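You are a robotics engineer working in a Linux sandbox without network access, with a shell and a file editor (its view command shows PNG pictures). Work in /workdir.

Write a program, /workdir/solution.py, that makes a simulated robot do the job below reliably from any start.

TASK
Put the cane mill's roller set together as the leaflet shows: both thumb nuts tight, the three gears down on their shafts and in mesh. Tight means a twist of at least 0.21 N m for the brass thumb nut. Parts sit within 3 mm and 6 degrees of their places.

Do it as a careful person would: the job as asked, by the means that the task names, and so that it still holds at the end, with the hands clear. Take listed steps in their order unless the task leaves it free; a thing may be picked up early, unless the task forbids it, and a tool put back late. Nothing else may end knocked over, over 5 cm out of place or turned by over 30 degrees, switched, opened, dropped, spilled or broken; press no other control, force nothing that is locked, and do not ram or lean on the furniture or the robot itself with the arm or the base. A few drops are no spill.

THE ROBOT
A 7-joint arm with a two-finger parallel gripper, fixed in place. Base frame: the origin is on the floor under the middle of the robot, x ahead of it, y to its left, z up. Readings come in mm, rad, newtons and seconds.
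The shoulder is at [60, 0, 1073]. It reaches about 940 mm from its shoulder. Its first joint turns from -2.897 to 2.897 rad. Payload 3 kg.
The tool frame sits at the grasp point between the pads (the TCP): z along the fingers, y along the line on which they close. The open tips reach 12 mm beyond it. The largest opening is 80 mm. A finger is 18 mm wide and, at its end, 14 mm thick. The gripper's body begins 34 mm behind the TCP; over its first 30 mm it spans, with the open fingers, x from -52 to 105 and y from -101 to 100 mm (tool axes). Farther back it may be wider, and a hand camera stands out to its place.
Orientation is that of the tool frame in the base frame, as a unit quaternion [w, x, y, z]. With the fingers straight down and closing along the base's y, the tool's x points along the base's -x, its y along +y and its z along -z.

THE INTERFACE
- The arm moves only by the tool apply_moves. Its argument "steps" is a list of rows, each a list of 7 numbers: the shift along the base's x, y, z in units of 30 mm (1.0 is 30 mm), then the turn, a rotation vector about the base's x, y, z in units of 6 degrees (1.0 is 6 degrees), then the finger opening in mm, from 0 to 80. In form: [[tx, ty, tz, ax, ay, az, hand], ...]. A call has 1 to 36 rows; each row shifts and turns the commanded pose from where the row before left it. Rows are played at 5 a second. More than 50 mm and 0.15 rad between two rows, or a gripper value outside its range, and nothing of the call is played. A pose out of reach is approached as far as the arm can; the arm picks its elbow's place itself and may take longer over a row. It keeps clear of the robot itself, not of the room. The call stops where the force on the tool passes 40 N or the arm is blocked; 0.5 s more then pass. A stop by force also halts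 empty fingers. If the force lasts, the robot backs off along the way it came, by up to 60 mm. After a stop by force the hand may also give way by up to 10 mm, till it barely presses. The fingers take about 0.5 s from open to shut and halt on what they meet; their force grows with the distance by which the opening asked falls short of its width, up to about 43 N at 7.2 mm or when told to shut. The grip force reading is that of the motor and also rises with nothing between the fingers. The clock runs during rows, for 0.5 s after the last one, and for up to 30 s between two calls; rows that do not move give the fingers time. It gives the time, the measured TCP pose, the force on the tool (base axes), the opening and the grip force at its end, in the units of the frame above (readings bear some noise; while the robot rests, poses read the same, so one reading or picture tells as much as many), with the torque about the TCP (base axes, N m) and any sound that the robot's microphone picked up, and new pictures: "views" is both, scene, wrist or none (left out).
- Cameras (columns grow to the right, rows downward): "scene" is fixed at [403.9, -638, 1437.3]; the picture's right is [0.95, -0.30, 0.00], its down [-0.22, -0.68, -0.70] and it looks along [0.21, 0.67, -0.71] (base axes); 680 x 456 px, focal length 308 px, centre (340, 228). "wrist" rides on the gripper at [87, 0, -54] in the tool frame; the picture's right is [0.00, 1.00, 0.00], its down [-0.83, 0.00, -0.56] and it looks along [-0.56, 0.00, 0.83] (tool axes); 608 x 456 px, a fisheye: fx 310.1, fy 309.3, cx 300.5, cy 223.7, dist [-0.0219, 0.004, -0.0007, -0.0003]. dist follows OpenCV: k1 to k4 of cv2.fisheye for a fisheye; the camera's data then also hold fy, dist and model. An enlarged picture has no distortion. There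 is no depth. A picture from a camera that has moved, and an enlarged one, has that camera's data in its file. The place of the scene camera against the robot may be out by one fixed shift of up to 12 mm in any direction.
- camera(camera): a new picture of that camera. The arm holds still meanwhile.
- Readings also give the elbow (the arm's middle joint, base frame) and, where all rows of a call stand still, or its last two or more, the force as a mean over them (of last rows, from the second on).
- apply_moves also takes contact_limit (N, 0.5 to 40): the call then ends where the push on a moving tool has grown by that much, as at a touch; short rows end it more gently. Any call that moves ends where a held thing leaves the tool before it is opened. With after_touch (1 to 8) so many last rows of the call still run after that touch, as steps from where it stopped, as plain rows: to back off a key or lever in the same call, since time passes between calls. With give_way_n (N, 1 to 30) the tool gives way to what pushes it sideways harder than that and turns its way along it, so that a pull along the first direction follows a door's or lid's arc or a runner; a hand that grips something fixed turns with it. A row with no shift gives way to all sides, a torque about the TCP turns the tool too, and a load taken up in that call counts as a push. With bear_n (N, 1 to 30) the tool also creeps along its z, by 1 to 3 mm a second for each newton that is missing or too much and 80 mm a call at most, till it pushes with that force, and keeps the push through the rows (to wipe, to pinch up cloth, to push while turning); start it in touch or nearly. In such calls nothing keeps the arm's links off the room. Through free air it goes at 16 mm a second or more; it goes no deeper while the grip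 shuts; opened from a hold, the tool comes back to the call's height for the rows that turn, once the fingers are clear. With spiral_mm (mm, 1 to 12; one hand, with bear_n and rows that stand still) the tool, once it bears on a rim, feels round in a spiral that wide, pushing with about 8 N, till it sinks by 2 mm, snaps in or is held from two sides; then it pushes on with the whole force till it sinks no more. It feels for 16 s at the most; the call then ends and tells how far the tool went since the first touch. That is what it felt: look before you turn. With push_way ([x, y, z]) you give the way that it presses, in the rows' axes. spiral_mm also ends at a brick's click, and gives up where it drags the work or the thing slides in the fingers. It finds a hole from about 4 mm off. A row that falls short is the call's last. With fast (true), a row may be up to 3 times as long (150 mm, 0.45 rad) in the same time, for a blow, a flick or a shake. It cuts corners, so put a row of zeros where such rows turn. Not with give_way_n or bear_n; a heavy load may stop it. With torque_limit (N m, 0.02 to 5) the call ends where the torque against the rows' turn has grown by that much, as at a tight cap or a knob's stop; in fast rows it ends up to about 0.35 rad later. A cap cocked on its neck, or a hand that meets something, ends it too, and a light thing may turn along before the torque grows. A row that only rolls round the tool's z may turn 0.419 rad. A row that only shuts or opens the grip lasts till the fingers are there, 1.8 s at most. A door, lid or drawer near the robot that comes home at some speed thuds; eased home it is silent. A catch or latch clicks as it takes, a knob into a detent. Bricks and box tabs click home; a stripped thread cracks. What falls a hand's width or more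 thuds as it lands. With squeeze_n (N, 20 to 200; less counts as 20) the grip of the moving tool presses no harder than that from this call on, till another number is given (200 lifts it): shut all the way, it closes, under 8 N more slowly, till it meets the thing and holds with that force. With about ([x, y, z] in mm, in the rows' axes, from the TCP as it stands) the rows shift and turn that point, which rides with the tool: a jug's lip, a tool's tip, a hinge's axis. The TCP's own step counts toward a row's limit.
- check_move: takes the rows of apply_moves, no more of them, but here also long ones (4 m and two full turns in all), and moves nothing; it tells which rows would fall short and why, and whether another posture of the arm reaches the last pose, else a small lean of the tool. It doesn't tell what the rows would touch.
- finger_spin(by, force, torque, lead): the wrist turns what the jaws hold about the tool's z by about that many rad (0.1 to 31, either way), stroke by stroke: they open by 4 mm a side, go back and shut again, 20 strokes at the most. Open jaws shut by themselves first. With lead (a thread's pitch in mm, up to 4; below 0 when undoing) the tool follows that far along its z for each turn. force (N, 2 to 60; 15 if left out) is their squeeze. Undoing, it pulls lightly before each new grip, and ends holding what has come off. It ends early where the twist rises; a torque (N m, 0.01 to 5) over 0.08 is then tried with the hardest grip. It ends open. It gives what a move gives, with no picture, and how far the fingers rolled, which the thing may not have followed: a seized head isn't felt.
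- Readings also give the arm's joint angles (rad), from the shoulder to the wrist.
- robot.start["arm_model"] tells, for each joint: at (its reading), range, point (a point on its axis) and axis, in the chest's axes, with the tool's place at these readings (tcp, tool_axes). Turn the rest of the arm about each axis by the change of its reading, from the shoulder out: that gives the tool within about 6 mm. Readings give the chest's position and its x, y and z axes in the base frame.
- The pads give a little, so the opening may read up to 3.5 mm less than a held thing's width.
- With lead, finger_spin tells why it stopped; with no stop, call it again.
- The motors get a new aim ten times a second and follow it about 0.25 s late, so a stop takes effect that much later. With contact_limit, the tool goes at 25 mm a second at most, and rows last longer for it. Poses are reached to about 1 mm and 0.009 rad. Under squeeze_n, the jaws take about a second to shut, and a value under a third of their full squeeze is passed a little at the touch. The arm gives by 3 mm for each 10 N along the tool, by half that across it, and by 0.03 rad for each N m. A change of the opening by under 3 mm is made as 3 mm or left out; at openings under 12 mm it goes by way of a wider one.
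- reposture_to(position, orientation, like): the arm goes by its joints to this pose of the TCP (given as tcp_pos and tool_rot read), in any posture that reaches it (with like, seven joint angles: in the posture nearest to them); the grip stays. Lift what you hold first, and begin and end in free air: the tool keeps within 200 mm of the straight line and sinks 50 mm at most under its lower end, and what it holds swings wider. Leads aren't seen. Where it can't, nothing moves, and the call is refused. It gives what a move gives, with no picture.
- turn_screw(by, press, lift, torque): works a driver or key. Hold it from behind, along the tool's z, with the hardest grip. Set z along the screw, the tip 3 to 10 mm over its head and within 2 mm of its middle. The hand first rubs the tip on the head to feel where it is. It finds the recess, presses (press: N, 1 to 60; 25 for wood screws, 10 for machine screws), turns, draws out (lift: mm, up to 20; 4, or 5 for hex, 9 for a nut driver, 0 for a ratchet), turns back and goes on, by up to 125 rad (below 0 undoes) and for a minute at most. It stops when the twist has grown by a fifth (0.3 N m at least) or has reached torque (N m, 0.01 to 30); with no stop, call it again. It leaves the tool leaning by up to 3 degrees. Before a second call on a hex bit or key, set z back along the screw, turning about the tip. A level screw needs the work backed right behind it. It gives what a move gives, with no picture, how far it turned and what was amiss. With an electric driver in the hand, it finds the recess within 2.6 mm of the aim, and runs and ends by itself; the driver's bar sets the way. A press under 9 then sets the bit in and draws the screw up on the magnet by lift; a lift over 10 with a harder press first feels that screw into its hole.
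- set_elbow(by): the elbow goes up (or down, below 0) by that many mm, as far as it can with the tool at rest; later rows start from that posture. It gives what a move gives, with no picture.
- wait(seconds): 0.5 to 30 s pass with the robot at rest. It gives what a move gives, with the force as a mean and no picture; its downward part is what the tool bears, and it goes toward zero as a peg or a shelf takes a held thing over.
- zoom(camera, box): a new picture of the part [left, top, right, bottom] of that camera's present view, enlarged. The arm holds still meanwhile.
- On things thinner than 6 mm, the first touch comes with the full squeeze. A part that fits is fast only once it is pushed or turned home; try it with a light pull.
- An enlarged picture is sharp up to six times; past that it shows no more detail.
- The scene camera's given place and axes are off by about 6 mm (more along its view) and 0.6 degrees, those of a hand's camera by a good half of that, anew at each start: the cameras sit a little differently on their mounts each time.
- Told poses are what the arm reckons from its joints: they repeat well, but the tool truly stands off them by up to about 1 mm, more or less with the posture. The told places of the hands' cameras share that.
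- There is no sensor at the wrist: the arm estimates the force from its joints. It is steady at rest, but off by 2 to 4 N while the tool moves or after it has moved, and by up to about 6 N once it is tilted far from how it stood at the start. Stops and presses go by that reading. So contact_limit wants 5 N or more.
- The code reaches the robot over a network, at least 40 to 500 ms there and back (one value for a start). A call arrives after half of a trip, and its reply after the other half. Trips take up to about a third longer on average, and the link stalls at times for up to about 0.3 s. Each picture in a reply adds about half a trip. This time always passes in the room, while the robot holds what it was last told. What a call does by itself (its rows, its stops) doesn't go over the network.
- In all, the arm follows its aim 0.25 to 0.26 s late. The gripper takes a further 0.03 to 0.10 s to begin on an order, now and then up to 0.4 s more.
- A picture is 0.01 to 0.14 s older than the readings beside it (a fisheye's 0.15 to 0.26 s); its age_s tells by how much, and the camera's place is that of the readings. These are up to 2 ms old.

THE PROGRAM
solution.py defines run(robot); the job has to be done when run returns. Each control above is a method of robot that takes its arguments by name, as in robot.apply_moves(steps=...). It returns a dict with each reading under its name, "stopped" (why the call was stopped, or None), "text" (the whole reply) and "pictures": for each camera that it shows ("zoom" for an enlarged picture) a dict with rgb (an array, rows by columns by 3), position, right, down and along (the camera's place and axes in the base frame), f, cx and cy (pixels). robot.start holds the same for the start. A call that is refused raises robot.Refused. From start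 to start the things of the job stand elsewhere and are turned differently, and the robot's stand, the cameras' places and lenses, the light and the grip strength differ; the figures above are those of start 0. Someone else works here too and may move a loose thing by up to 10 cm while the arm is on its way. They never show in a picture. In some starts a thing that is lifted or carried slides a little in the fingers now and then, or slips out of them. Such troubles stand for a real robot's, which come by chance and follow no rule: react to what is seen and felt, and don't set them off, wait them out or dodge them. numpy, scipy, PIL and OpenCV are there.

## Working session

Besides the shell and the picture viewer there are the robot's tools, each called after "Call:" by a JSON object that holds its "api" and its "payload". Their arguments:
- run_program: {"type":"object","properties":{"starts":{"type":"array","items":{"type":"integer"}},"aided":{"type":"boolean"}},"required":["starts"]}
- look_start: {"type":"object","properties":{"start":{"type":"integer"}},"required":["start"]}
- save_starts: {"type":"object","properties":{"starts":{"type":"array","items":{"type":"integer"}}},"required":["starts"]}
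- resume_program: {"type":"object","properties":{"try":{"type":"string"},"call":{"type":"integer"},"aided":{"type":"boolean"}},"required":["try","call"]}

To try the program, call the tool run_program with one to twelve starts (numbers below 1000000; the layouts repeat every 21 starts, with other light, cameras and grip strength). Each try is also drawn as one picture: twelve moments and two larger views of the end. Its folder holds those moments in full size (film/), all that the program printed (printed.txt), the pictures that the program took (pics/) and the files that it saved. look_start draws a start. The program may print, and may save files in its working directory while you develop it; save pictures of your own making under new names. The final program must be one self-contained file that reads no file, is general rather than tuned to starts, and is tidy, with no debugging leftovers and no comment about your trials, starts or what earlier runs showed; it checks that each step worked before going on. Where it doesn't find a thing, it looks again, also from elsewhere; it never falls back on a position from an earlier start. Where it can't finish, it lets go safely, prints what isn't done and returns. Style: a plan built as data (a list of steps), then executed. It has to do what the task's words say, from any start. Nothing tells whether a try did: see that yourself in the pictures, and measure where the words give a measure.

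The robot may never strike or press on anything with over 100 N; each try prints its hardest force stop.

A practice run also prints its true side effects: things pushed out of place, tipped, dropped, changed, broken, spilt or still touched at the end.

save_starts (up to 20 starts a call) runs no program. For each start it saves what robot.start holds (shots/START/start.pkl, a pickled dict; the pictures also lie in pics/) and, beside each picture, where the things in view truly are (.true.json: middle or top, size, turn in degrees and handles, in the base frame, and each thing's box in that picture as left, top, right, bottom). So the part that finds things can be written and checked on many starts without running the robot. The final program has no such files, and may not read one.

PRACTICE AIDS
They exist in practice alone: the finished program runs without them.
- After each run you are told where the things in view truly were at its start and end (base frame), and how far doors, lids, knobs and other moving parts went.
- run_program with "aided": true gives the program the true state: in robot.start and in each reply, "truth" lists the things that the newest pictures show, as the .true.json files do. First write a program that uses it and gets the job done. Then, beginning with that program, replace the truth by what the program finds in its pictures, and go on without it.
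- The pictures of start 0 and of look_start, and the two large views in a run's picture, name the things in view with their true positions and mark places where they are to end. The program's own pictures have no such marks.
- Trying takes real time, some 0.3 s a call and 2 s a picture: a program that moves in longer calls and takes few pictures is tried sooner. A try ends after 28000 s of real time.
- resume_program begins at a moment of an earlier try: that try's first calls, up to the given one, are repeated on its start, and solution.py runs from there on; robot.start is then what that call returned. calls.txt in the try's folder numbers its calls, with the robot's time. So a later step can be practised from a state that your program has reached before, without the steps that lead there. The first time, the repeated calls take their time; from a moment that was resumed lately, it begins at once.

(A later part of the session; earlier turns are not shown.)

```bash
cd /workdir; cat src/30_vision.py src/40_find.py
```

```text
# ---------------------------------------------------------------- pictures and edge matching

HAND_CAMERA = pose((87, 0, -54), np.array([[0, 1, 0], [-0.8269, 0, -0.5623], [-0.5623, 0, 0.8269]]).T)


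class View:
    """An enlarged picture of the hand camera.  `mount` holds how that sits off its told place."""

    def __init__(self, picture, mount, tool, opening):
        self.rgb = np.ascontiguousarray(picture['rgb'])
        self.height, self.width = self.rgb.shape[:2]
        self.focal, self.centre = float(picture['f']), np.array([picture['cx'], picture['cy']]) - 0.5
        self.mount, self.tool, self.fingers = mount, tool, finger_shape(round(opening, 1))
        self.hand = [(self.fingers, tool), (PALM, tool)]
        self.fields, self.extents, self.placed = {}, {}, (None, None)

    @property
    def camera(self):
        if self.placed[0] != tuple(self.mount):
            self.placed = tuple(self.mount), self.tool @ HAND_CAMERA @ pose(self.mount[:3], turn(self.mount[3:]))
        return self.placed[1]

    @property
    def eye(self):
        return self.camera[:3, 3]

    def project(self, points):
        local = (points - self.eye) @ self.camera[:3, :3]
        return local[..., :2] / np.maximum(local[..., 2:], 1e-3) * self.focal + self.centre

    def spread(self, points, shifts):
        """Columns and rows of all points under all shifts."""
        lens = np.array([[self.focal, 0, 0], [0, self.focal, 0], [*self.centre, 1]])
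        fixed, moved = ((part @ self.camera[:3, :3] @ lens).T.astype(np.float32) for part in (points - self.eye, shifts))
        column, row, depth = (fixed[k] + moved[k, :, None] for k in range(3))
        depth = np.maximum(depth, 1)
        return column / depth, row / depth

    def scale(self, point):
        """Pixels to the millimetre at a point."""
        return self.focal / max(np.linalg.norm(point - self.eye), 1.0)

    def shows(self, points, blockers=(), border=4):
        """Which points lie in the picture, clear of the hand and of the (shape, pose) blockers."""
        pixels = self.project(points)
        shown = (pixels > border).all(1) & (pixels < (self.width - border, self.height - border)).all(1)
        low, high = pixels.min(0, initial=1e9), pixels.max(0, initial=-1e9)
        for shape, where in [*blockers, *self.hand]:
            near, far = self.extent(shape, where)
            if (low < far).all() and (high > near).all():
                back = inverse(where)
                shown &= ~shape.hides(carry(back, points), carry(back, self.eye), 1.0)
        return shown

    def extent(self, shape, where):
        """The corners of the part of the picture that a thing covers."""
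        key = shape, where.tobytes()
        if key not in self.extents:
            pixels = self.project(carry(where, shape.cloud))
            self.extents[key] = pixels.min(0) - 25, pixels.max(0) + 25
        return self.extents[key]

    @functools.lru_cache(maxsize=9)
    def tones(self):
        return cv2.GaussianBlur(np.sqrt(self.rgb.astype(np.float32) / 255), (0, 0), 0.9)

    def paint(self, colour):
        """A map of where the picture is green, brass, red or dark."""
        if colour not in self.fields:
            tones = np.log(cv2.GaussianBlur(self.tones(), (0, 0), 1.0) + 0.02)
            red, green, blue = cv2.split(tones)
            mask = {'green': (green - red > 0.05) & (green - blue > 0.10),
                    'brass': (green - blue > 0.22) & (red - green > -0.03),
                    'red': (red - green > 0.33) & (green - blue < 0.1),
                    'dark': green < np.percentile(green[::8, ::8], 85) - 0.12}[colour]
            self.fields[colour] = mask.astype(np.uint8)
        return self.fields[colour]

    def field(self, blur):
        """Direction of the edges as (cos, sin) of twice their normal's angle, faded where they are faint."""
        blur = float(np.clip(2 ** (round(2 * np.log2(max(blur, 0.1))) / 2), 0.7, 11.3))
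        if blur not in self.fields:
            tones = cv2.GaussianBlur(self.tones(), (0, 0), 0.4 * blur)
            across, down = (cv2.Sobel(tones, cv2.CV_32F, *way) / 8 for way in ((1, 0), (0, 1)))
            tensor = np.dstack([(across * across).sum(2), (down * down).sum(2), (across * down).sum(2)])
            xx, yy, xy = cv2.split(cv2.GaussianBlur(tensor, (0, 0), 0.7 * blur))
            total = xx + yy + cv2.GaussianBlur(xx + yy, (0, 0), 4 * blur) * 0.25 + (0.008 / np.sqrt(blur)) ** 2
            self.fields[blur] = as_bytes(np.dstack([xx - yy, 2 * xy]) / total[..., None])
        return self.fields[blur]

    def grain(self):
        """Like `field`, for the finest lines however faint."""
        if 'grain' not in self.fields:
            grey = self.tones().mean(2)
            grey = grey - cv2.GaussianBlur(grey, (0, 0), 2.5)
            across, down = (cv2.Sobel(grey, cv2.CV_32F, *way) / 8 for way in ((1, 0), (0, 1)))
            xx, yy, xy = cv2.split(cv2.GaussianBlur(np.dstack([across ** 2, down ** 2, across * down]), (0, 0), 2))
            ways = np.dstack([xx - yy, 2 * xy]) / (xx + yy + 1e-6)[..., None]
            self.fields['grain'] = as_bytes(cv2.GaussianBlur(ways, (0, 0), 2))
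        return self.fields['grain']

    def normals(self, points, tangents):
        pixels = self.project(points)
        along = unit(self.project(points + 0.1 * tangents) - pixels)
        return pixels, np.stack([-along[..., 1], along[..., 0]], -1)

    def edge_offsets(self, pixels, normals, reach):
        """How far along each normal the best edge of that direction lies, and whether there is one."""
        steps = span(reach + 1.5, 0.5)
        line = pixels[:, None] + normals[:, None] * steps[None, :, None]
        aside = normals[:, None, ::-1] * (1, -1)
        left, right = (sample(self.tones(), line + side * aside) for side in (-1, 1))
        profile = (left + right) / 2
        rise = np.linalg.norm(profile[:, 2:] - profile[:, :-2], axis=2)
        skew = np.linalg.norm(right - left, axis=2)[:, 1:-1] / 2
        steps = steps[1:-1]
        peak = (rise[:, 1:-1] >= rise[:, :-2]) & (rise[:, 1:-1] > rise[:, 2:]) & (rise > 1.8 * skew)[:, 1:-1]
        merit = np.sqrt(rise[:, 1:-1]) * np.exp(-0.5 * (steps[1:-1] / reach) ** 2) * peak
        row, best = np.arange(len(pixels)), merit.argmax(1) + 1
        before, top, after = (rise[row, best + k] for k in (-1, 0, 1))
        exact = steps[best] + 0.25 * (before - after) / np.minimum(before - 2 * top + after, -1e-6)
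        return exact, peak[row, best - 1] & (top > 0.007)


def as_bytes(values):
    """Values from -1 to 1, packed round 128."""
    return (128.5 + 127 * values).astype(np.uint8)


def sample(image, pixels):
    pixels = np.clip(pixels, -1e4, 1e4).astype(np.float32)
    return cv2.remap(image, pixels[..., 0], pixels[..., 1], cv2.INTER_LINEAR)


def painted(views, points, colour, shifts=np.zeros((1, 3)), blockers=()):
    """Under each shift, the share of the points in view that have the colour."""
    hits, count = np.zeros(len(shifts)), 0
    for view in views:
        shown = points[view.shows(points, blockers)]
        if len(shown):
            hits += cv2.remap(view.paint(colour), *view.spread(shown, shifts), cv2.INTER_LINEAR).sum(1)
            count += len(shown)
    return hits / max(count, 1)


def agreement(shape, views, start, shifts, step, blockers, of_grain=False):
    """Under each shift, how well the directions of the shape's edges agree with the pictures."""
    total, count = np.zeros(len(shifts)), 0
    for view in views:
        points, tangents = (part[::1 + (step > 3)] for part in shape.edges(start, view.eye))
        shown = view.shows(points, blockers)
        if shown.sum() >= 8:
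            _, normals = view.normals(points[shown], tangents[shown])
            field = view.grain() if of_grain else view.field(0.6 * step * view.scale(start[:3, 3]))
            found = cv2.remap(field, *view.spread(points[shown], shifts), cv2.INTER_LINEAR, borderValue=(128, 128))
            wanted = np.c_[normals[:, 0] ** 2 - normals[:, 1] ** 2, 2 * normals[:, 0] * normals[:, 1]] / 127
            total += (found.reshape(len(shifts), -1) - np.float32(128)) @ wanted.ravel().astype(np.float32)
            count += shown.sum() + 0.2 * (~shown).sum()
    return total / max(count, 1)


def scan(shape, views, starts, shifts, step, blockers=()):
    """Scores of all start poses (rows) under all shifts (columns)."""
    scores = np.zeros((len(starts), len(shifts)))
    for row, start in enumerate(starts):
        scores[row] = agreement(shape, views, start, shifts, step, blockers)
        if shape.grain and step > 2:
            scores[row] = 0.7 * scores[row] + 0.3 * agreement(shape.grain, views, start, shifts, step, blockers, True)
        for colour, points in shape.patches if step > 3 else ():
            scores[row] -= 0.5 * (1 - painted(views, carry(start, points), colour, shifts, blockers))
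    return scores


def best_of(shape, views, starts, shifts, step, blockers=()):
    scores = scan(shape, views, starts, shifts, step, blockers)
    row, column = np.unravel_index(scores.argmax(), scores.shape)
    return shifted(starts[row], shifts[column]), scores[row, column]


Match = namedtuple('Match', 'pose share count')
FREE = (20, 20, 20, 0.5, 0.5, 0.5)
ANY_LEVEL = (20, 20, 20, 0.002, 0.002, 0.5)
UPRIGHT = (20, 20, 3, 0.002, 0.002, 0.5)
ON_LEVEL = (20, 20, 1.0, 0.002, 0.002, 0.5)
RESTING = (20, 20, 0.1, 0.0005, 0.0005, 0.5)


def edge_equations(shape, where, view, reach, blockers):
    """For each edge point in view: its place, the direction in which it is measured, and its miss in mm."""
    points, tangents = shape.edges(where, view.eye)
    shown = view.shows(points, blockers)
    points, tangents = points[shown], tangents[shown]
    if len(points) < 4:
        return None
    pixels, normals = view.normals(points, tangents)
    offsets, found = view.edge_offsets(pixels, normals, max(1.5, reach * view.scale(where[:3, 3])))
    slope = np.stack([((view.project(points + 0.1 * axis) - pixels) * normals).sum(1) for axis in np.eye(3)], 1) * 10
    size = np.linalg.norm(slope, axis=1)
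    return points, slope / size[:, None], np.where(found, offsets / size, 1e3), 1 / np.median(size)


def fit(shape, start, views, freedom=ON_LEVEL, reach=2.0, blockers=(), axes=np.eye(3), of_fingers=()):
    """Moves a pose till the shape's edges lie on those of the pictures.

    `freedom` tells how far it may be off along and about `axes`.  Given views of
    the fingers, the camera's mount is adjusted as well.
    """
    where, moved = start.copy(), np.zeros(6)
    mount = of_fingers[0].mount if of_fingers else None
    stiffness = 1 / np.r_[freedom, (5, 5, 5, 0.007, 0.007, 0.007) if mount is not None else (1e-6,) * 6] ** 2
    share, count = 0.0, 0
    for window in [*np.geomspace(max(reach, 0.6), 0.6, 6), 0.6, 0.5]:
        normal, pull, hits, count = np.diag(stiffness), np.zeros(12), 0, 0
        pull[:6] -= stiffness[:6] * moved
        if mount is not None:
            pull[6:] -= stiffness[6:] * mount
        for view in [*views, *of_fingers]:
            own = view in of_fingers
            equations = edge_equations(*((view.fingers, view.tool) if own else (shape, where)), view, window, blockers)
            if equations is None:
                continue
            points, slope, miss, pixel = equations
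            camera = view.camera
            rows = np.hstack([slope @ axes, np.cross(points - where[:3, 3], slope) @ axes,
                              -slope @ camera[:3, :3], -np.cross(points - camera[:3, 3], slope) @ camera[:3, :3]])
            if own:
                rows[:, :6] = 0
            blur = max(0.5 * window, 0.7 * pixel)
            weight = (miss < 999) / (1 + (miss / blur) ** 2) ** 2 / (0.25 if own else max(0.5, 1.5 * pixel)) ** 2
            normal += rows.T @ (rows * weight[:, None])
            pull += rows.T @ (weight * miss)
            hits += (np.abs(miss) < max(0.45, pixel)).sum()
            count += len(miss)
        change = np.linalg.solve(normal, pull)
        moved += change[:6]
        where = pose(where[:3, 3] + axes @ change[:3], turn(axes @ change[3:6]) @ where[:3, :3])
        if mount is not None:
            mount += change[6:]
        share = hits / max(count, 1)
    return Match(where, share, count)


def turns_of(shape, where, half, step):
    """The pose turned about its own axis, unless the shape is round."""
    if shape.period is None:
        return [where]
    return [where @ spun(angle) for angle in span(min(half, shape.period / 2), step)]


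def rocks_of(shape, where, half, step):
    """The pose tipped to all sides about the shape's middle."""
    return [where @ pose(shape.middle) @ pose(axes=turn(way)) @ pose(-shape.middle) for way in square_grid(half, step)]


def locate(shape, guess, views, within=6.0, yaw=0.1, freedom=ON_LEVEL, blockers=(), heights=(0,), rock=0.0):
    """Searches round a guess and fits the best candidate."""
    size = np.linalg.norm(shape.points[:, :2], axis=1).max()
    step = max(1.0, within / (4 if rock else 12))
    while True:
        heights = span(within, step) if rock else heights
        shifts = np.vstack([square_grid(within, step) + height * UP for height in heights])
        turning = min(1.3 * step / size, 6 * DEG)
        if rock:
            guess, _ = best_of(shape, views, rocks_of(shape, guess, rock, rock / 2), shifts, step, blockers)
        guess, _ = best_of(shape, views, turns_of(shape, guess, yaw, turning), shifts, step, blockers)
        if step == 1.0:
            return fit(shape, guess, views, freedom, 1.5, blockers)
        within, step, heights, rock = 2 * step, max(1.0, step / 2.5), (0,), rock / 2.5
        yaw = yaw if size < 40 else 2 * turning


# ---------------------------------------------------------------- finding things on the table

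def spots_with(colour, views, spots, height, within):
    """The spots near which the colour shows at that height in at least half of the views of them."""
    hits, count = np.zeros(len(spots)), np.zeros(len(spots))
    points = spots + height * UP
    for view in views:
        shown = np.flatnonzero(view.shows(points))
        column, row = (part.astype(int) for part in view.spread(points[shown], square_grid(within, within)))
        hits[shown] += view.paint(colour)[row.clip(0, view.height - 1), column.clip(0, view.width - 1)].max(0)
        count[shown] += 1
    return spots[(hits > 0) & (2 * hits >= count)]


def views_of(views, point, count=3):
    """The views that show a point best."""
    column = point + np.outer((0, 40), UP)
    for border in (70, 30, 4):
        chosen = [view for view in views if view.shows(column, border=border).all()]
        if len(chosen) >= min(2, count):
            break
    return sorted(chosen, key=lambda view: -view.scale(point))[:count]


def hunt(shape, rests, views, spots, step, count, blockers=(), eyes=3):
    """The likeliest poses of a shape that lies in one of the `rests` on one of the spots."""
    scores, choices = np.full(len(spots), -1.0), np.zeros(len(spots), int)
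    _, tiles = np.unique(np.floor(spots[:, :2] / (24 * step)), axis=0, return_inverse=True)
    for tile in np.unique(tiles):
        inside = np.flatnonzero(tiles.ravel() == tile)
        middle = spots[inside].mean(0)
        seen = views_of(views, middle, eyes)
        if seen:
            table = scan(shape, seen, [shifted(rest, middle) for rest in rests], spots[inside] - middle, step, blockers)
            scores[inside], choices[inside] = table.max(0), table.argmax(0)
    found = []
    while len(found) < count and scores.size and scores.max() > 0:
        best = scores.argmax()
        found.append((shifted(rests[choices[best]], spots[best]), scores[best]))
        scores[np.linalg.norm(spots - spots[best], axis=1) < max(20, 4 * step)] = -1
    return found


def all_round(count, start=np.eye(4), period=2 * np.pi):
    return [spun(angle) @ start for angle in np.arange(count) * period / count]


def spots_near(middle, reach, step):
    grid = square_grid(reach, step)
    return grid[np.linalg.norm(grid, axis=1) <= reach] + middle


def frame_in(views, spots):
    guesses = hunt(FRAME, all_round(72), views, spots_with('green', views, spots, BASE_TOP, 20), 5, 3)
    matches = [locate(FRAME, guess @ turned, views_of(views, guess[:3, 3], 1), 25, 0.1, ANY_LEVEL, heights=(-12, 0, 12))
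               for guess, _ in guesses for turned in (np.eye(4), spun(np.pi))]
    return max((match for match in matches if match.share > 0.62 and match.count > 150),
               key=lambda match: match.share, default=None)


def fit_mount(frame, views, of_fingers):
    """Adjusts the camera's mount till the views agree on the frame and on the fingertips."""
    mount, points = views[0].mount, FRAME.points[::9]
    marks = [view.project(carry(locate(FRAME, frame, [view], 20, 0.05, ANY_LEVEL).pose, points)) for view in views]

    def misses(values):
        mount[:] = values[4:]
        placed = carry(flat(*values[:4]), points)
        return np.concatenate([(view.project(placed) - mark).ravel() / view.scale(values[:3])
                               for view, mark in zip(views, marks)] + [mount / (4, 4, 4, 0.006, 0.006, 0.006)])

    values = least_squares(misses, np.r_[frame[:3, 3], heading(frame[:3, 0]), mount], loss='soft_l1').x
    depths = span(7, 0.5)
    scores = sum(scan(view.fingers, [view], [view.tool], np.outer(depths, view.tool[:3, 2]), 0.8) for view in of_fingers)
    depth = depths[scores.argmax()]
    mount[:] = values[4:] - np.r_[depth * HAND_CAMERA[2, :3], 0, 0, 0]
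    frame = shifted(flat(*values[:4]), depth * UP)
    for reach in (2.5, 1):
        match = fit(FRAME, frame, views, ANY_LEVEL, reach, of_fingers=of_fingers)
        frame = match.pose
    return match


# Where a search starts from and how finely, how far the part may lie off that, and how much its merit is to be doubted.
Rest = namedtuple('Rest', 'poses step colour freedom rock flips doubt', defaults=(UPRIGHT, 0, (), 0))


def rests_of(shape):
    """The ways in which a part may rest on the table or in a tray: first the usual one, then lying or aslant on a rim."""
    if shape is PLATE:
        return [Rest(all_round(60, pose((0, 0, 12))), 8, 'green', (20, 20, 8, 0.08, 0.08, 0.5), 8 * DEG, [spun(np.pi)])]
    if shape in ROLLERS:
        lying = [turned for lean, rise in ((88, 6), (103, 6), (82, 17)) for turned in all_round(
            30, pose((0, 0, shape.radius + rise)) @ spun(lean * DEG, EY) @ pose(-shape.middle))]
        end_for_end = pose((0, 0, JOURNAL + BARREL_TOP)) @ spun(np.pi, EY)
        return [Rest([pose((0, 0, 2))], 3.5, None), Rest(lying, 4, None, FREE, 12 * DEG, [end_for_end])]
    if shape in GEARS:
        usual = Rest(all_round(4, pose((0, 0, 3)), 2 * np.pi / shape.teeth), 2.5, 'dark')
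    else:
        usual = Rest([pose((0, 0, 3))], 2, 'brass')
    return [usual, Rest([shifted(start, 4 * UP) for start in usual.poses], usual.step, usual.colour, FREE, 50 * DEG, (), 0.13)]


def merit(shape, match, views, blockers, least=40):
    """How well a fitted pose explains the pictures, from 0 to 1; 0 if too few of its edge points show."""
    if match.count < min(least, 0.3 * len(shape.points)):
        return 0.0
    steps = (1, 2.5) if shape.grain else (1,)
    scores = [scan(shape, views, [match.pose], np.zeros((1, 3)), step, blockers)[0, 0] for step in steps]
    return float(match.share + np.mean(scores)) / 2


def doubt_of(shape, rest, where, table):
    """What speaks against a pose that was found from a rest.  A part that lies aslant has to touch the ground."""
    foot = carry(where, shape.cloud)[:, 2].min() - table
    return rest.doubt if not rest.doubt or -3 < foot < TRAY_FLOOR + 3 else 1.0


def sightings(shape, rest, views, spots, count, blockers):
    """The fitted poses of a shape's likeliest places, each with its merit."""
    if rest.colour:
        spots = spots_with(rest.colour, views, spots, carry(rest.poses[0], shape.middle)[2], shape.size / 8)
    found = []
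    for guess, _ in hunt(shape, rest.poses, views, spots, rest.step, count, blockers, 1 if rest.freedom is FREE else 3):
        seen = views_of(views, carry(guess, shape.middle))
        for start in [guess] + [guess @ flip for flip in rest.flips]:
            match = locate(shape, start, seen, rest.step * (3.5 if rest.rock else 2), 0.1 if shape is PLATE else np.pi,
                           rest.freedom, blockers, rock=rest.rock)
            doubt = doubt_of(shape, rest, match.pose, spots[0, 2])
            found.append((merit(shape, match, seen, blockers) - doubt, shape, match.pose))
    return found


def overlap(one, other):
    """Whether two (shape, pose) things would fill the same space."""
    return any((shape.gap(carry(inverse(where) @ there, inside.cloud)) < 1).mean() > 0.15
               for (shape, where), (inside, there) in ((one, other), (other, one)))
```

```bash
cd /workdir; cat src/50_arm.py src/60_scene.py
```

```text
# ---------------------------------------------------------------- the arm

DOWN = np.diag([-1.0, 1.0, -1.0])
STRIDE = 33.0
TWIST_RANGE = (-108 * DEG, 198 * DEG)
PLAIN_POSTURE = (0.0, 0.0, 2.1, 0.0, 1.0, 0.0)
ARM_LENGTH, FULL_LENGTH, WRIST_BEHIND, WRIST_ASIDE = 714.0, 719.5, 207.0, 88.0


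def upright_tool(place, yaw):
    return pose(place, turn(yaw * UP) @ DOWN)


def viewpoint(point, distance, yaw, pitch=0.0):
    """The tool's pose that has a point in the middle of the camera's free view."""
    tool = upright_tool((0, 0, 0), yaw) @ spun(pitch, EY)
    return shifted(tool, point - carry(tool @ HAND_CAMERA, distance * unit(np.array([0, -0.12, 1]))))


class Arm:
    """Moves the tool by poses and takes pictures with the hand camera."""

    def __init__(self, robot):
        self.robot = robot
        self.shoulder = np.add(robot.start['chest position'], robot.start['arm_model']['point'][1])
        self.lens = robot.start['pictures']['wrist']
        self.mount = np.zeros(6)
        self.read(robot.start)
        self.aim, self.hand = self.tool, min(self.opening, 80.0)

    def read(self, reply):
        w, *xyz = reply['tool_rot']
        self.tool = pose(reply['tcp_pos'], Rotation.from_quat([*xyz, w]).as_matrix())
        self.opening, self.force = reply['opening'], np.array(reply['contact_force'])
        self.reply, self.moved = reply, True
        return reply

    def bearing(self, place):
        return heading(place - self.shoulder)

    def distance(self, place):
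        return float(np.linalg.norm((place - self.shoulder)[:2]))

    def attitude(self, tool):
        """The tool's yaw, counted as the wrist has to wind up for it, and its lean in its own axes."""
        lean = swing(-UP, tool[:3, 2])
        bearing = self.bearing(tool[:3, 3] - 150 * tool[:3, 2])
        middle = bearing + np.mean(TWIST_RANGE)
        yaw = middle + wrap(heading(-lean.T @ tool[:3, 0]) - middle)
        return yaw, turn(-yaw * UP) @ turn_of(lean), yaw - bearing

    def stretch(self, tool):
        """How far from the shoulder the wrist has to be for a pose."""
        along = tool[:3, 2]
        back = tool[:3, 3] - WRIST_BEHIND * along - self.shoulder
        return float(np.linalg.norm(back - WRIST_ASIDE * unit(back - (back @ along) * along)))

    def drawn_in(self, tool, distance=np.inf):
        """The pose moved toward the robot till it is in easy reach and within the distance."""
        while self.stretch(tool) > ARM_LENGTH - 6 or self.distance(tool[:3, 3]) > distance:
            tool = shifted(tool, -3 * level(self.bearing(tool[:3, 3])))
        return tool

    def station(self, bearing, distance, height):
        return upright_tool((*(self.shoulder + distance * level(bearing))[:2], height), bearing)

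    def between(self, start, end, stride=STRIDE, turning=0.135):
        """Poses on the way from start (left out) to end, along an arc round the robot."""
        first, last = (np.r_[self.bearing(tool[:3, 3]), self.distance(tool[:3, 3]), tool[2, 3], np.hstack(
            self.attitude(tool)[:2])] for tool in (start, end))
        change = last - first
        length = np.linalg.norm(change[:3] * (max(first[1], last[1]), 1, 1))
        count = int(max(1, np.ceil(length / stride), np.ceil(np.linalg.norm(change[3:]) / turning)))
        return [pose((*(self.shoulder + distance * level(bearing))[:2], height), turn(yaw * UP) @ turn(lean) @ DOWN)
                for bearing, distance, height, yaw, *lean in np.linspace(first, last, count + 1)[1:]]

    def rows(self, poses):
        return [[*map(float, (b[:3, 3] - a[:3, 3]) / 30), *map(float, turn_of(b[:3, :3] @ a[:3, :3].T) / (6 * DEG)),
                 float(self.hand)] for a, b in zip([self.aim, *poses], poses)]

    def play(self, poses, **options):
        """Runs through the poses; gives the reason if it was stopped."""
        for first in range(0, len(poses), 36):
            batch = poses[first:first + 36]
            stopped = self.read(self.robot.apply_moves(steps=self.rows(batch), **options))['stopped']
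            self.aim = batch[-1]
            if stopped or 'bear_n' in options or 'give_way_n' in options:
                self.aim = self.tool
            if stopped:
                return stopped
        return None

    def go(self, *targets, stride=STRIDE, opening=None, **options):
        if opening is not None:
            self.hand = float(np.clip(opening, 0, 80))
        poses = [self.aim]
        for target in targets:
            if not np.allclose(poses[-1], target, atol=1e-6):
                poses += self.between(poses[-1], target, stride)
        return self.play(poses[1:] or poses, **options)

    def miss(self, target):
        return (float(np.linalg.norm(target[:3, 3] - self.tool[:3, 3])),
                float(np.linalg.norm(turn_of(target[:3, :3] @ self.tool[:3, :3].T))))

    def reach(self, *targets, **options):
        """A move through free air that has to arrive."""
        for _ in range(3):
            stopped = self.go(*targets, **options)
            if stopped:
                raise Trouble(f'the arm was stopped: {stopped}')
            shift, angle = self.miss(targets[-1])
            if shift < 1.2 and angle < 0.6 * DEG:
                self.aim = shifted(self.aim, 0.3 * (self.tool - self.aim)[:3, 3])
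                return
            self.aim, targets = self.tool, targets[-1:]
        if shift > 3 or angle > 2 * DEG:
            raise Trouble('the arm fell short of a pose')

    def set_opening(self, opening, **options):
        self.hand = float(np.clip(opening, 0, 80))
        return self.play([self.aim], **options)

    def roll(self, angle, advance=0.0):
        """A quick turn about the tool's own axis; the tool advances that little way along it."""
        count = int(abs(angle) / 0.38) + 1
        return self.play([self.aim @ pose(share * advance * UP) @ spun(share * angle)
                          for share in np.arange(1, count + 1) / count])

    def stir(self, middle, radius):
        """Runs the tool round a small level circle."""
        circle = [shifted(middle, radius * level(angle)) for angle in np.arange(14) * np.pi / 6]
        self.play([middle, *circle, middle], contact_limit=13)

    def wind(self, target):
        """Goes to a nearby pose that lies far round the tool's own axis."""
        self.roll(self.attitude(self.aim)[0] - self.attitude(target)[0])
        self.reach(target)

    def reposture(self, tool):
        """Goes by the joints to an upright pose, with the elbow on top."""
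        *xyz, w = Rotation.from_matrix(tool[:3, :3]).as_quat()
        try:
            self.read(self.robot.reposture_to(position=tool[:3, 3].tolist(), orientation=np.r_[w, xyz].tolist(),
                                              like=[self.bearing(tool[:3, 3]), *PLAIN_POSTURE]))
        except self.robot.Refused as refusal:
            print(f'The arm stays in its posture: {refusal}')
        self.aim = self.tool

    def wait(self, seconds):
        self.read(self.robot.wait(seconds=seconds))
        self.moved = False

    def look(self, point, half):
        """An enlarged picture of what lies within `half` mm of a point."""
        lens = self.lens
        local = carry(inverse(self.tool @ HAND_CAMERA), point)
        angle = np.arctan2(np.linalg.norm(local[:2]), local[2])
        size = np.clip(1.1 * half * lens['f'] / np.linalg.norm(local), 45, 200)
        middle = unit(local[:2]) * angle * (1 + lens['dist'][0] * angle ** 2) * lens['f'] + (lens['cx'], lens['cy'])
        middle = np.clip(middle, size, np.array(lens['rgb'].shape[1::-1]) - size)
        return self.zoom([*(middle - size), *(middle + size)])

    def zoom(self, box):
        """A picture is older than the readings beside it, so the arm first comes to rest."""
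        if self.moved:
            self.wait(0.5)
        picture = self.robot.zoom(camera='wrist', box=[int(edge) for edge in box])['pictures']['zoom']
        camera = np.array([picture[k] for k in ('right', 'down', 'along')]).T
        axes = turn(turn_of(camera @ HAND_CAMERA[:3, :3].T))
        place = (self.tool[:3, 3] + picture['position'] - axes @ HAND_CAMERA[:3, 3]) / 2
        return View(picture, self.mount, pose(place, axes), self.opening)


# ---------------------------------------------------------------- what stands on the table

SURVEY_BOX = (130, 0, 470, 340)
SURVEY_STEP = 20 * DEG
SURVEYS = (((440, 370, 20 * DEG), (690, 320, 18 * DEG)), ((400, 260, 13 * DEG), (600, 230, 11 * DEG), (770, 230, 9 * DEG)))
TRAVEL_HEIGHT, CLEARANCE = 165.0, 30.0
TABLE_DROPS = (330, 300, 360, 270, 390)
STOCK = {LARGE_ROLLER: 1, SMALL_ROLLER: 2, PLATE: 1, NUT: 2, BUSH: 3, LARGE_GEAR: 1, SMALL_GEAR: 2}
SEARCHES = (((PLATE,), 0), (ROLLERS, 0), ((BUSH, NUT), 0), (GEARS, 0), (ROLLERS, 1), ((BUSH, NUT), 1), (GEARS, 1))


class Part:
    def __init__(self, shape, where):
        self.shape, self.pose = shape, where

    @property
    def middle(self):
        return carry(self.pose, self.shape.middle)

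    @property
    def lying(self):
        return self.shape in ROLLERS and tilt(self.pose) > 45 * DEG


class Scene:
    """Everything that the hand camera has shown, and the free space between."""

    def __init__(self, arm):
        self.arm = arm
        self.level = self.frame = self.leaflet = self.corner = None
        self.wall = -np.inf
        self.trays, self.loose, self.fitted, self.phantoms, self.held = [], [], [], [], None

    def find_frame(self):
        """Looks along the table from above till the frame shows; gives the views taken round it."""
        arm, views = self.arm, {}
        first, height = arm.bearing(arm.tool[:3, 3]), arm.shoulder[2] + 40
        arm.reach(pose((*arm.tool[:2, 3], max(height, arm.tool[2, 3])), arm.tool[:3, :3]))

        def views_from(numbers):
            for number in numbers:
                if number not in views and abs(first + number * SURVEY_STEP) < 2:
                    arm.reach(arm.station(first + number * SURVEY_STEP, 420, height))
                    views[number] = arm.zoom(SURVEY_BOX)
            return [views[number] for number in numbers if number in views]

        for drop, middle in itertools.product(TABLE_DROPS, (0, -2, 2, -4, 4, -6, 6)):
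            seen = views_from((middle - 1, middle, middle + 1))
            match = frame_in(seen, spots_near(arm.shoulder - drop * UP, 1000, 5))
            if match:
                self.frame, self.level = match.pose, match.pose[2, 3]
                middle = round((arm.bearing(match.pose[:3, 3]) - first) / SURVEY_STEP)
                return views_from(range(middle + 2, middle - 3, -1))
        raise Trouble('the frame was not found')

    def calibrate(self):
        """Finds how the camera sits on the hand, from the fingertips and from views all round the frame."""
        arm, middle = self.arm, carry(self.frame, (0, 0, 50))
        bearing, near, of_fingers = arm.bearing(middle), [], []
        for twist, pitch, distance in ((0, -15, 330), (-85, 0, 270), (0, 20, 280), (85, 0, 270), (165, 0, 290)):
            tool = arm.drawn_in(viewpoint(middle, distance, bearing + twist * DEG, pitch * DEG))
            if self.room(tool, 40) > 25:
                self.travel(tool, opening=40)
                near.append(arm.look(middle, 120))
                if len(of_fingers) < 4:
                    of_fingers.append(arm.look(carry(arm.tool, (9, 0, 2)), 32))
                    of_fingers[-1].hand = []
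        match = fit_mount(self.frame, near, of_fingers)
        if match.share > 0.6:
            self.frame, self.level = levelled(match.pose), match.pose[2, 3]
        return match

    def facing(self, half, step):
        """Turns of a thing whose y leads roughly away from the robot."""
        return [spun(self.arm.bearing(self.frame[:3, 3]) - np.pi / 2 + angle) for angle in span(half, step)]

    def find_corner(self, views):
        """Finds the table's edges and the wall beside it."""
        starts = [shifted(turned, self.frame[:3, 3]) @ pose((-600, -250, 0)) for turned in self.facing(0.7, 2 * DEG)]
        guess, score = best_of(CORNER, views, starts, square_grid(260, 10), 10)
        if score > 0.3:
            self.corner = locate(CORNER, guess, views, 15, 0.04).pose
            floor = [shifted(self.corner, -self.level * UP) @ pose((x, 0, 0)) for x in range(0, -300, -5)]
            strip = np.outer(np.linspace(-300, -100, 9), EY)
            red = [painted(views, carry(where, strip), 'red') > 0.5 for where in floor]
            self.wall = -5.0 * np.argmax(red) + 15

    def find_leaflet(self, views):
        """Finds the leaflet; as long as it does not show, it is taken to stand right behind the frame."""
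        square = self.facing(0, 1)[0] if self.corner is None else self.corner
        self.leaflet = pose(self.frame[:3, 3], square[:3, :3]) @ pose((0, 135, 0))
        spots = spots_near(carry(self.leaflet, (0, 70, 0)), 260, 8)
        for guess, score in hunt(LEAFLET, self.facing(0.7, 2 * DEG), views, spots, 8, 1):
            if score > 0.4:
                self.leaflet = locate(LEAFLET, guess, views, 10, 0.04).pose

    def find_trays(self, views):
        self.trays, things = [], self.things()
        for shape, contents in zip(TRAYS, ((*ROLLERS, NUT), (*GEARS, BUSH, PLATE))):
            places = [part.middle for part in self.loose if part.shape in contents]
            spots = self.spots(np.mean(places, axis=0), 190, 6, ()) if places else np.zeros((0, 3))
            guesses = hunt(shape, self.facing(0.7, 2.5 * DEG), views, spots, 6, 4, things, eyes=2)
            matches = [locate(shape, guess, views_of(views, guess[:3, 3]), 8, 0.05, blockers=things) for guess, _ in guesses]
            best = max(matches, key=lambda match: match.share, default=None)
            if best and best.share > 0.45:
                self.trays.append((shape, best.pose))

    def spots(self, middle, reach, step, things):
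        """Spots on the table round a place that are within reach and free of the things."""
        spots = spots_near(np.r_[middle[:2], self.level], reach, step)
        distance = np.linalg.norm((spots - self.arm.shoulder)[:, :2], axis=1)
        spots = spots[(distance > 280) & (distance < 1000)]
        if self.corner is not None:
            spots = spots[(carry(inverse(self.corner), spots)[:, :2] > 0).all(1)]
        for shape, where in things:
            spots = spots[shape.gap(carry(inverse(where), spots + 10 * UP)) > 4]
        return spots

    def missing(self, shape):
        known = [part.shape for part in self.loose] + [other for other, _ in self.fitted + self.in_hand(np.eye(4))]
        return STOCK[shape] - known.count(shape)

    def unfitted(self, kind):
        """The shapes of a kind of which a part has yet to be fitted."""
        return [shape for shape in kind if sum(other is shape for other, _ in self.fitted) < STOCK[shape]]

    def take_stock(self, views, middle, reach):
        """Adds the parts that show round a place and are not known yet."""
        for kind, way in SEARCHES:
            if all(self.missing(shape) <= 0 for shape in kind):
                continue
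            things, found = self.things(), []
            for shape in self.unfitted(kind):
                rest = rests_of(shape)[way]
                if way == 0 or self.missing(shape) > 0:
                    spots = self.spots(middle, reach, rest.step, things)
                    found += sightings(shape, rest, views, spots, max(self.missing(shape), 0) + 3 + 6 * way, things)
            found = [(worth - 0.1 * sum(overlap((shape, where), phantom) for phantom in self.phantoms), shape, where)
                     for worth, shape, where in found]
            for worth, shape, where in sorted(found, key=lambda sighting: -sighting[0]):
                alone = not any(overlap((shape, where), thing) for thing in self.things())
                if alone and worth > (0.4 if self.missing(shape) > 0 else 0.6):
                    self.loose.append(Part(shape, where))

    def survey(self, distance, height, step):
        """Views from a row of stations above the table."""
        self.unwind()
        arm, views = self.arm, []
        bearings = arm.bearing(self.frame[:3, 3]) + span(40 * DEG, step)
        for bearing in bearings[::-1 if arm.bearing(arm.aim[:3, 3]) > bearings.mean() else 1]:
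            tool = arm.drawn_in(arm.station(bearing, distance, self.level + height))
            if self.room(tool, 80) > 25:
                self.travel(tool, opening=80)
                views.append(arm.zoom(SURVEY_BOX))
        return views

    def look_round(self, place, distance=300, half=190):
        """Views of a place from three sides."""
        arm, views = self.arm, []
        middle = np.r_[place[:2], self.level + 20]
        for twist in (0, -50 * DEG, 60 * DEG):
            tool = arm.drawn_in(viewpoint(middle, distance, arm.bearing(middle) + twist, 8 * DEG))
            while self.room(tool, 80) < 25 and arm.distance(tool[:3, 3]) > 400:
                tool = arm.drawn_in(shifted(tool, 10 * UP), arm.distance(tool[:3, 3]) - 15)
            self.travel(tool, opening=None if self.held else 80)
            views.append(arm.look(middle, half))
        return views

    def search(self, shape, near=None):
        """Looks for a kind of part, first round a place and then all over the table, till one more is known."""
        known = self.missing(shape)
        if near is not None:
            self.take_stock(self.look_round(near), near, 200)
        for stations in SURVEYS:
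            if self.missing(shape) < known:
                return
            self.take_stock([view for station in stations for view in self.survey(*station)], self.frame[:3, 3], 680)

    def doubt(self, part):
        """Forgets a part that is not as it seemed, and looks for it again."""
        self.loose.remove(part)
        self.phantoms.append((part.shape, part.pose))
        self.search(part.shape, part.middle)

    def landmark(self):
        """The index in the assembly of the part that shows best where the frame stands."""
        return max(k for k, (shape, _) in enumerate(self.assembly()) if shape in (FRAME, PLATE))

    def outlook(self, tool, mark):
        """How well both ends of the frame, and a marked spot over it, would show from a pose."""
        camera, (shape, where) = tool @ HAND_CAMERA, self.assembly()[self.landmark()]
        eye, shares = camera[:3, 3], []
        in_the_way = self.in_hand(tool) + [(PALM, tool), (finger_shape(30.0), tool)]
        edges = shape.edges(where, eye)[0]
        ends = [edges[side * (edges - where[:3, 3]) @ where[:3, 0] > 60] for side in (-1, 1)]
        for points in [edges, *ends] + ([] if mark is None else [mark + square_grid(12, 6)]):
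            shown = unit(points - eye) @ camera[:3, 2] > np.cos(33 * DEG)
            for other, there in in_the_way:
                shown &= ~other.hides(carry(inverse(there), points), carry(inverse(there), eye), 8.0)
            shares.append(shown.sum() / max(len(shown), 1) + 0.05)
        return np.prod(shares) ** 1.5 / np.linalg.norm(where[:3, 3] - eye)

    def follow_frame(self, tool, mark=None):
        """Measures again where the frame stands, from a good outlook near a pose of the tool."""
        arm = self.arm
        low = min(carry(where, shape.cloud)[:, 2].min() for shape, where in self.in_hand(tool) + [(finger_shape(30.0), tool)])
        lifts = self.level + TRAVEL_HEIGHT - low + np.array([-105, -70, -35, 0, 35, 70])
        poses = [arm.drawn_in(shifted(tool, aside + lift * UP)) for aside in square_grid(140, 35) for lift in lifts]
        poses.sort(key=lambda where: -self.outlook(where, mark) / (1 + apart(where, tool) / 300))
        self.travel(next((where for where in poses if self.room(where, 30) > 20), poses[0]))
        index = self.landmark()
        shape, where = self.assembly()[index]
        views = [arm.look(carry(where, shape.middle), 125)]
        for within, yaw in ((8, 0.04), (40, 0.2), (130, 0.6)):
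            others = self.assembly()[:index] + self.assembly()[index + 1:] if within < 10 else []
            match = locate(shape, where, views, within, yaw, blockers=others + self.in_hand(arm.tool))
            if match.share > 0.48 and match.count > 40:
                moved = match.pose @ inverse(where) @ self.frame
                self.frame = flat(*moved[:2, 3], self.level, heading(moved[:3, 0]))
                return
        raise Trouble('the frame is not where it stood')

    # What is where

    def assembly(self):
        return [(FRAME, self.frame)] + [(shape, self.frame @ where) for shape, where in self.fitted]

    def things(self, but=None):
        loose = [(part.shape, part.pose) for part in self.loose if part is not but]
        return [(LEAFLET, self.leaflet)] + self.assembly() + loose

    def in_hand(self, tool):
        return [(self.held.shape, tool @ self.held.pose)] if self.held else []

    def on_frame(self, part):
        return bool((np.abs(carry(inverse(self.frame), part.middle)[:2]) < (110, 62)).all())

    def support(self, place):
        """The height of the table or tray at a place."""
        in_tray = any(TRAY_BOTTOM.gap(carry(inverse(where), [(*place[:2], self.level)]))[0] < 2 for _, where in self.trays)
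        return self.level + TRAY_FLOOR * in_tray

    def gaps(self, points, but=None):
        """The least distances of the points from the table, the wall and each known thing near them."""
        gaps = [points[:, 2].min() - self.level]
        if self.corner is not None:
            gaps.append(carry(inverse(self.corner), points)[:, 0].min() - self.wall)
        for shape, where in self.things(but) + self.trays + [(TRAY_BOTTOM, where) for _, where in self.trays]:
            near = points[np.linalg.norm(points - carry(where, shape.middle), axis=1) < shape.size + 50]
            if len(near):
                gaps.append(shape.gap(carry(inverse(where), near)).min())
        return np.array(gaps)

    def hand_gaps(self, tool, opening):
        """The gaps round the fingers, and round the hand less a margin."""
        return np.r_[self.gaps(carry(tool, finger_skin(round(opening)))), self.gaps(carry(tool, HAND_SKIN)) - 2]

    def room(self, tool, opening):
        """How much room the hand and what it holds have in a pose."""
        load = [self.gaps(carry(where, shape.cloud)).min() for shape, where in self.in_hand(tool)]
        return min([self.hand_gaps(tool, opening).min(), *load])

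    def unwind(self):
        """Where the arm's first joint has wandered off, brings the arm back to its plain posture high over the table."""
        arm = self.arm
        bearing = arm.bearing(arm.tool[:3, 3])
        if self.frame is not None and abs(arm.reply['joint angles'][0] - bearing) > 55 * DEG:
            arm.go(arm.drawn_in(pose((*arm.tool[:2, 3], self.level + 400), arm.tool[:3, :3])))
            arm.reposture(arm.station((bearing + arm.bearing(self.frame[:3, 3])) / 2, 470, self.level + 400))

    def travel(self, target, opening=None):
        """Goes to a pose: straight if it is near and the way is clear, else up, across and down.

        A part is carried no higher than it has to be, so that it comes to no harm if it slips out.
        """
        arm = self.arm
        body = np.vstack([HAND_SKIN[::3], finger_skin(80)[::3], finger_skin(20)[::3],
                          *(carry(where, shape.cloud) for shape, where in self.in_hand(np.eye(4)))])

        def lift_for(tool):
            points = carry(tool, body)
            most = max(0, self.level + TRAVEL_HEIGHT - points[:, 2].min())
            lifts = np.arange(0, most, 15) if self.held else ()
            return next((lift for lift in lifts if self.gaps(points + lift * UP).min() > CLEARANCE), most)

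        def crossing(start, end):
            across = [start, *arm.between(start, end)]
            if self.held:
                across = [pose((*tool[:2, 3], min(start[2, 3], end[2, 3])), tool[:3, :3]) for tool in across]
            lifts = [lift_for(tool) for tool in across]
            return [shifted(tool, max(lifts[max(k - 1, 0):k + 2]) * UP) for k, tool in enumerate(across)]

        def margin(way):
            poses = [step for a, b in zip(way, way[1:]) for step in arm.between(a, b, 25, 0.2)]
            if max(map(arm.stretch, poses)) > max(ARM_LENGTH, arm.stretch(way[0]), arm.stretch(way[-1])) + 1:
                return -np.inf
            return min(self.gaps(carry(tool, body)).min() for tool in poses)

        ways = [(np.inf, [])] if apart(arm.aim, target) < 90 and margin([arm.aim, target]) > 12 else []
        start, end = (arm.drawn_in(shifted(tool, lift_for(tool) * UP)) for tool in (arm.aim, target))
        for limit in (np.inf, 650, 560, 470):
            if not ways or ways[-1][0] <= 15:
                way = [start, *crossing(arm.drawn_in(start, limit), arm.drawn_in(end, limit)), end]
                ways.append((margin(way), way))
        arm.reach(*max(ways, key=lambda option: option[0])[1], target, opening=opening)
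```

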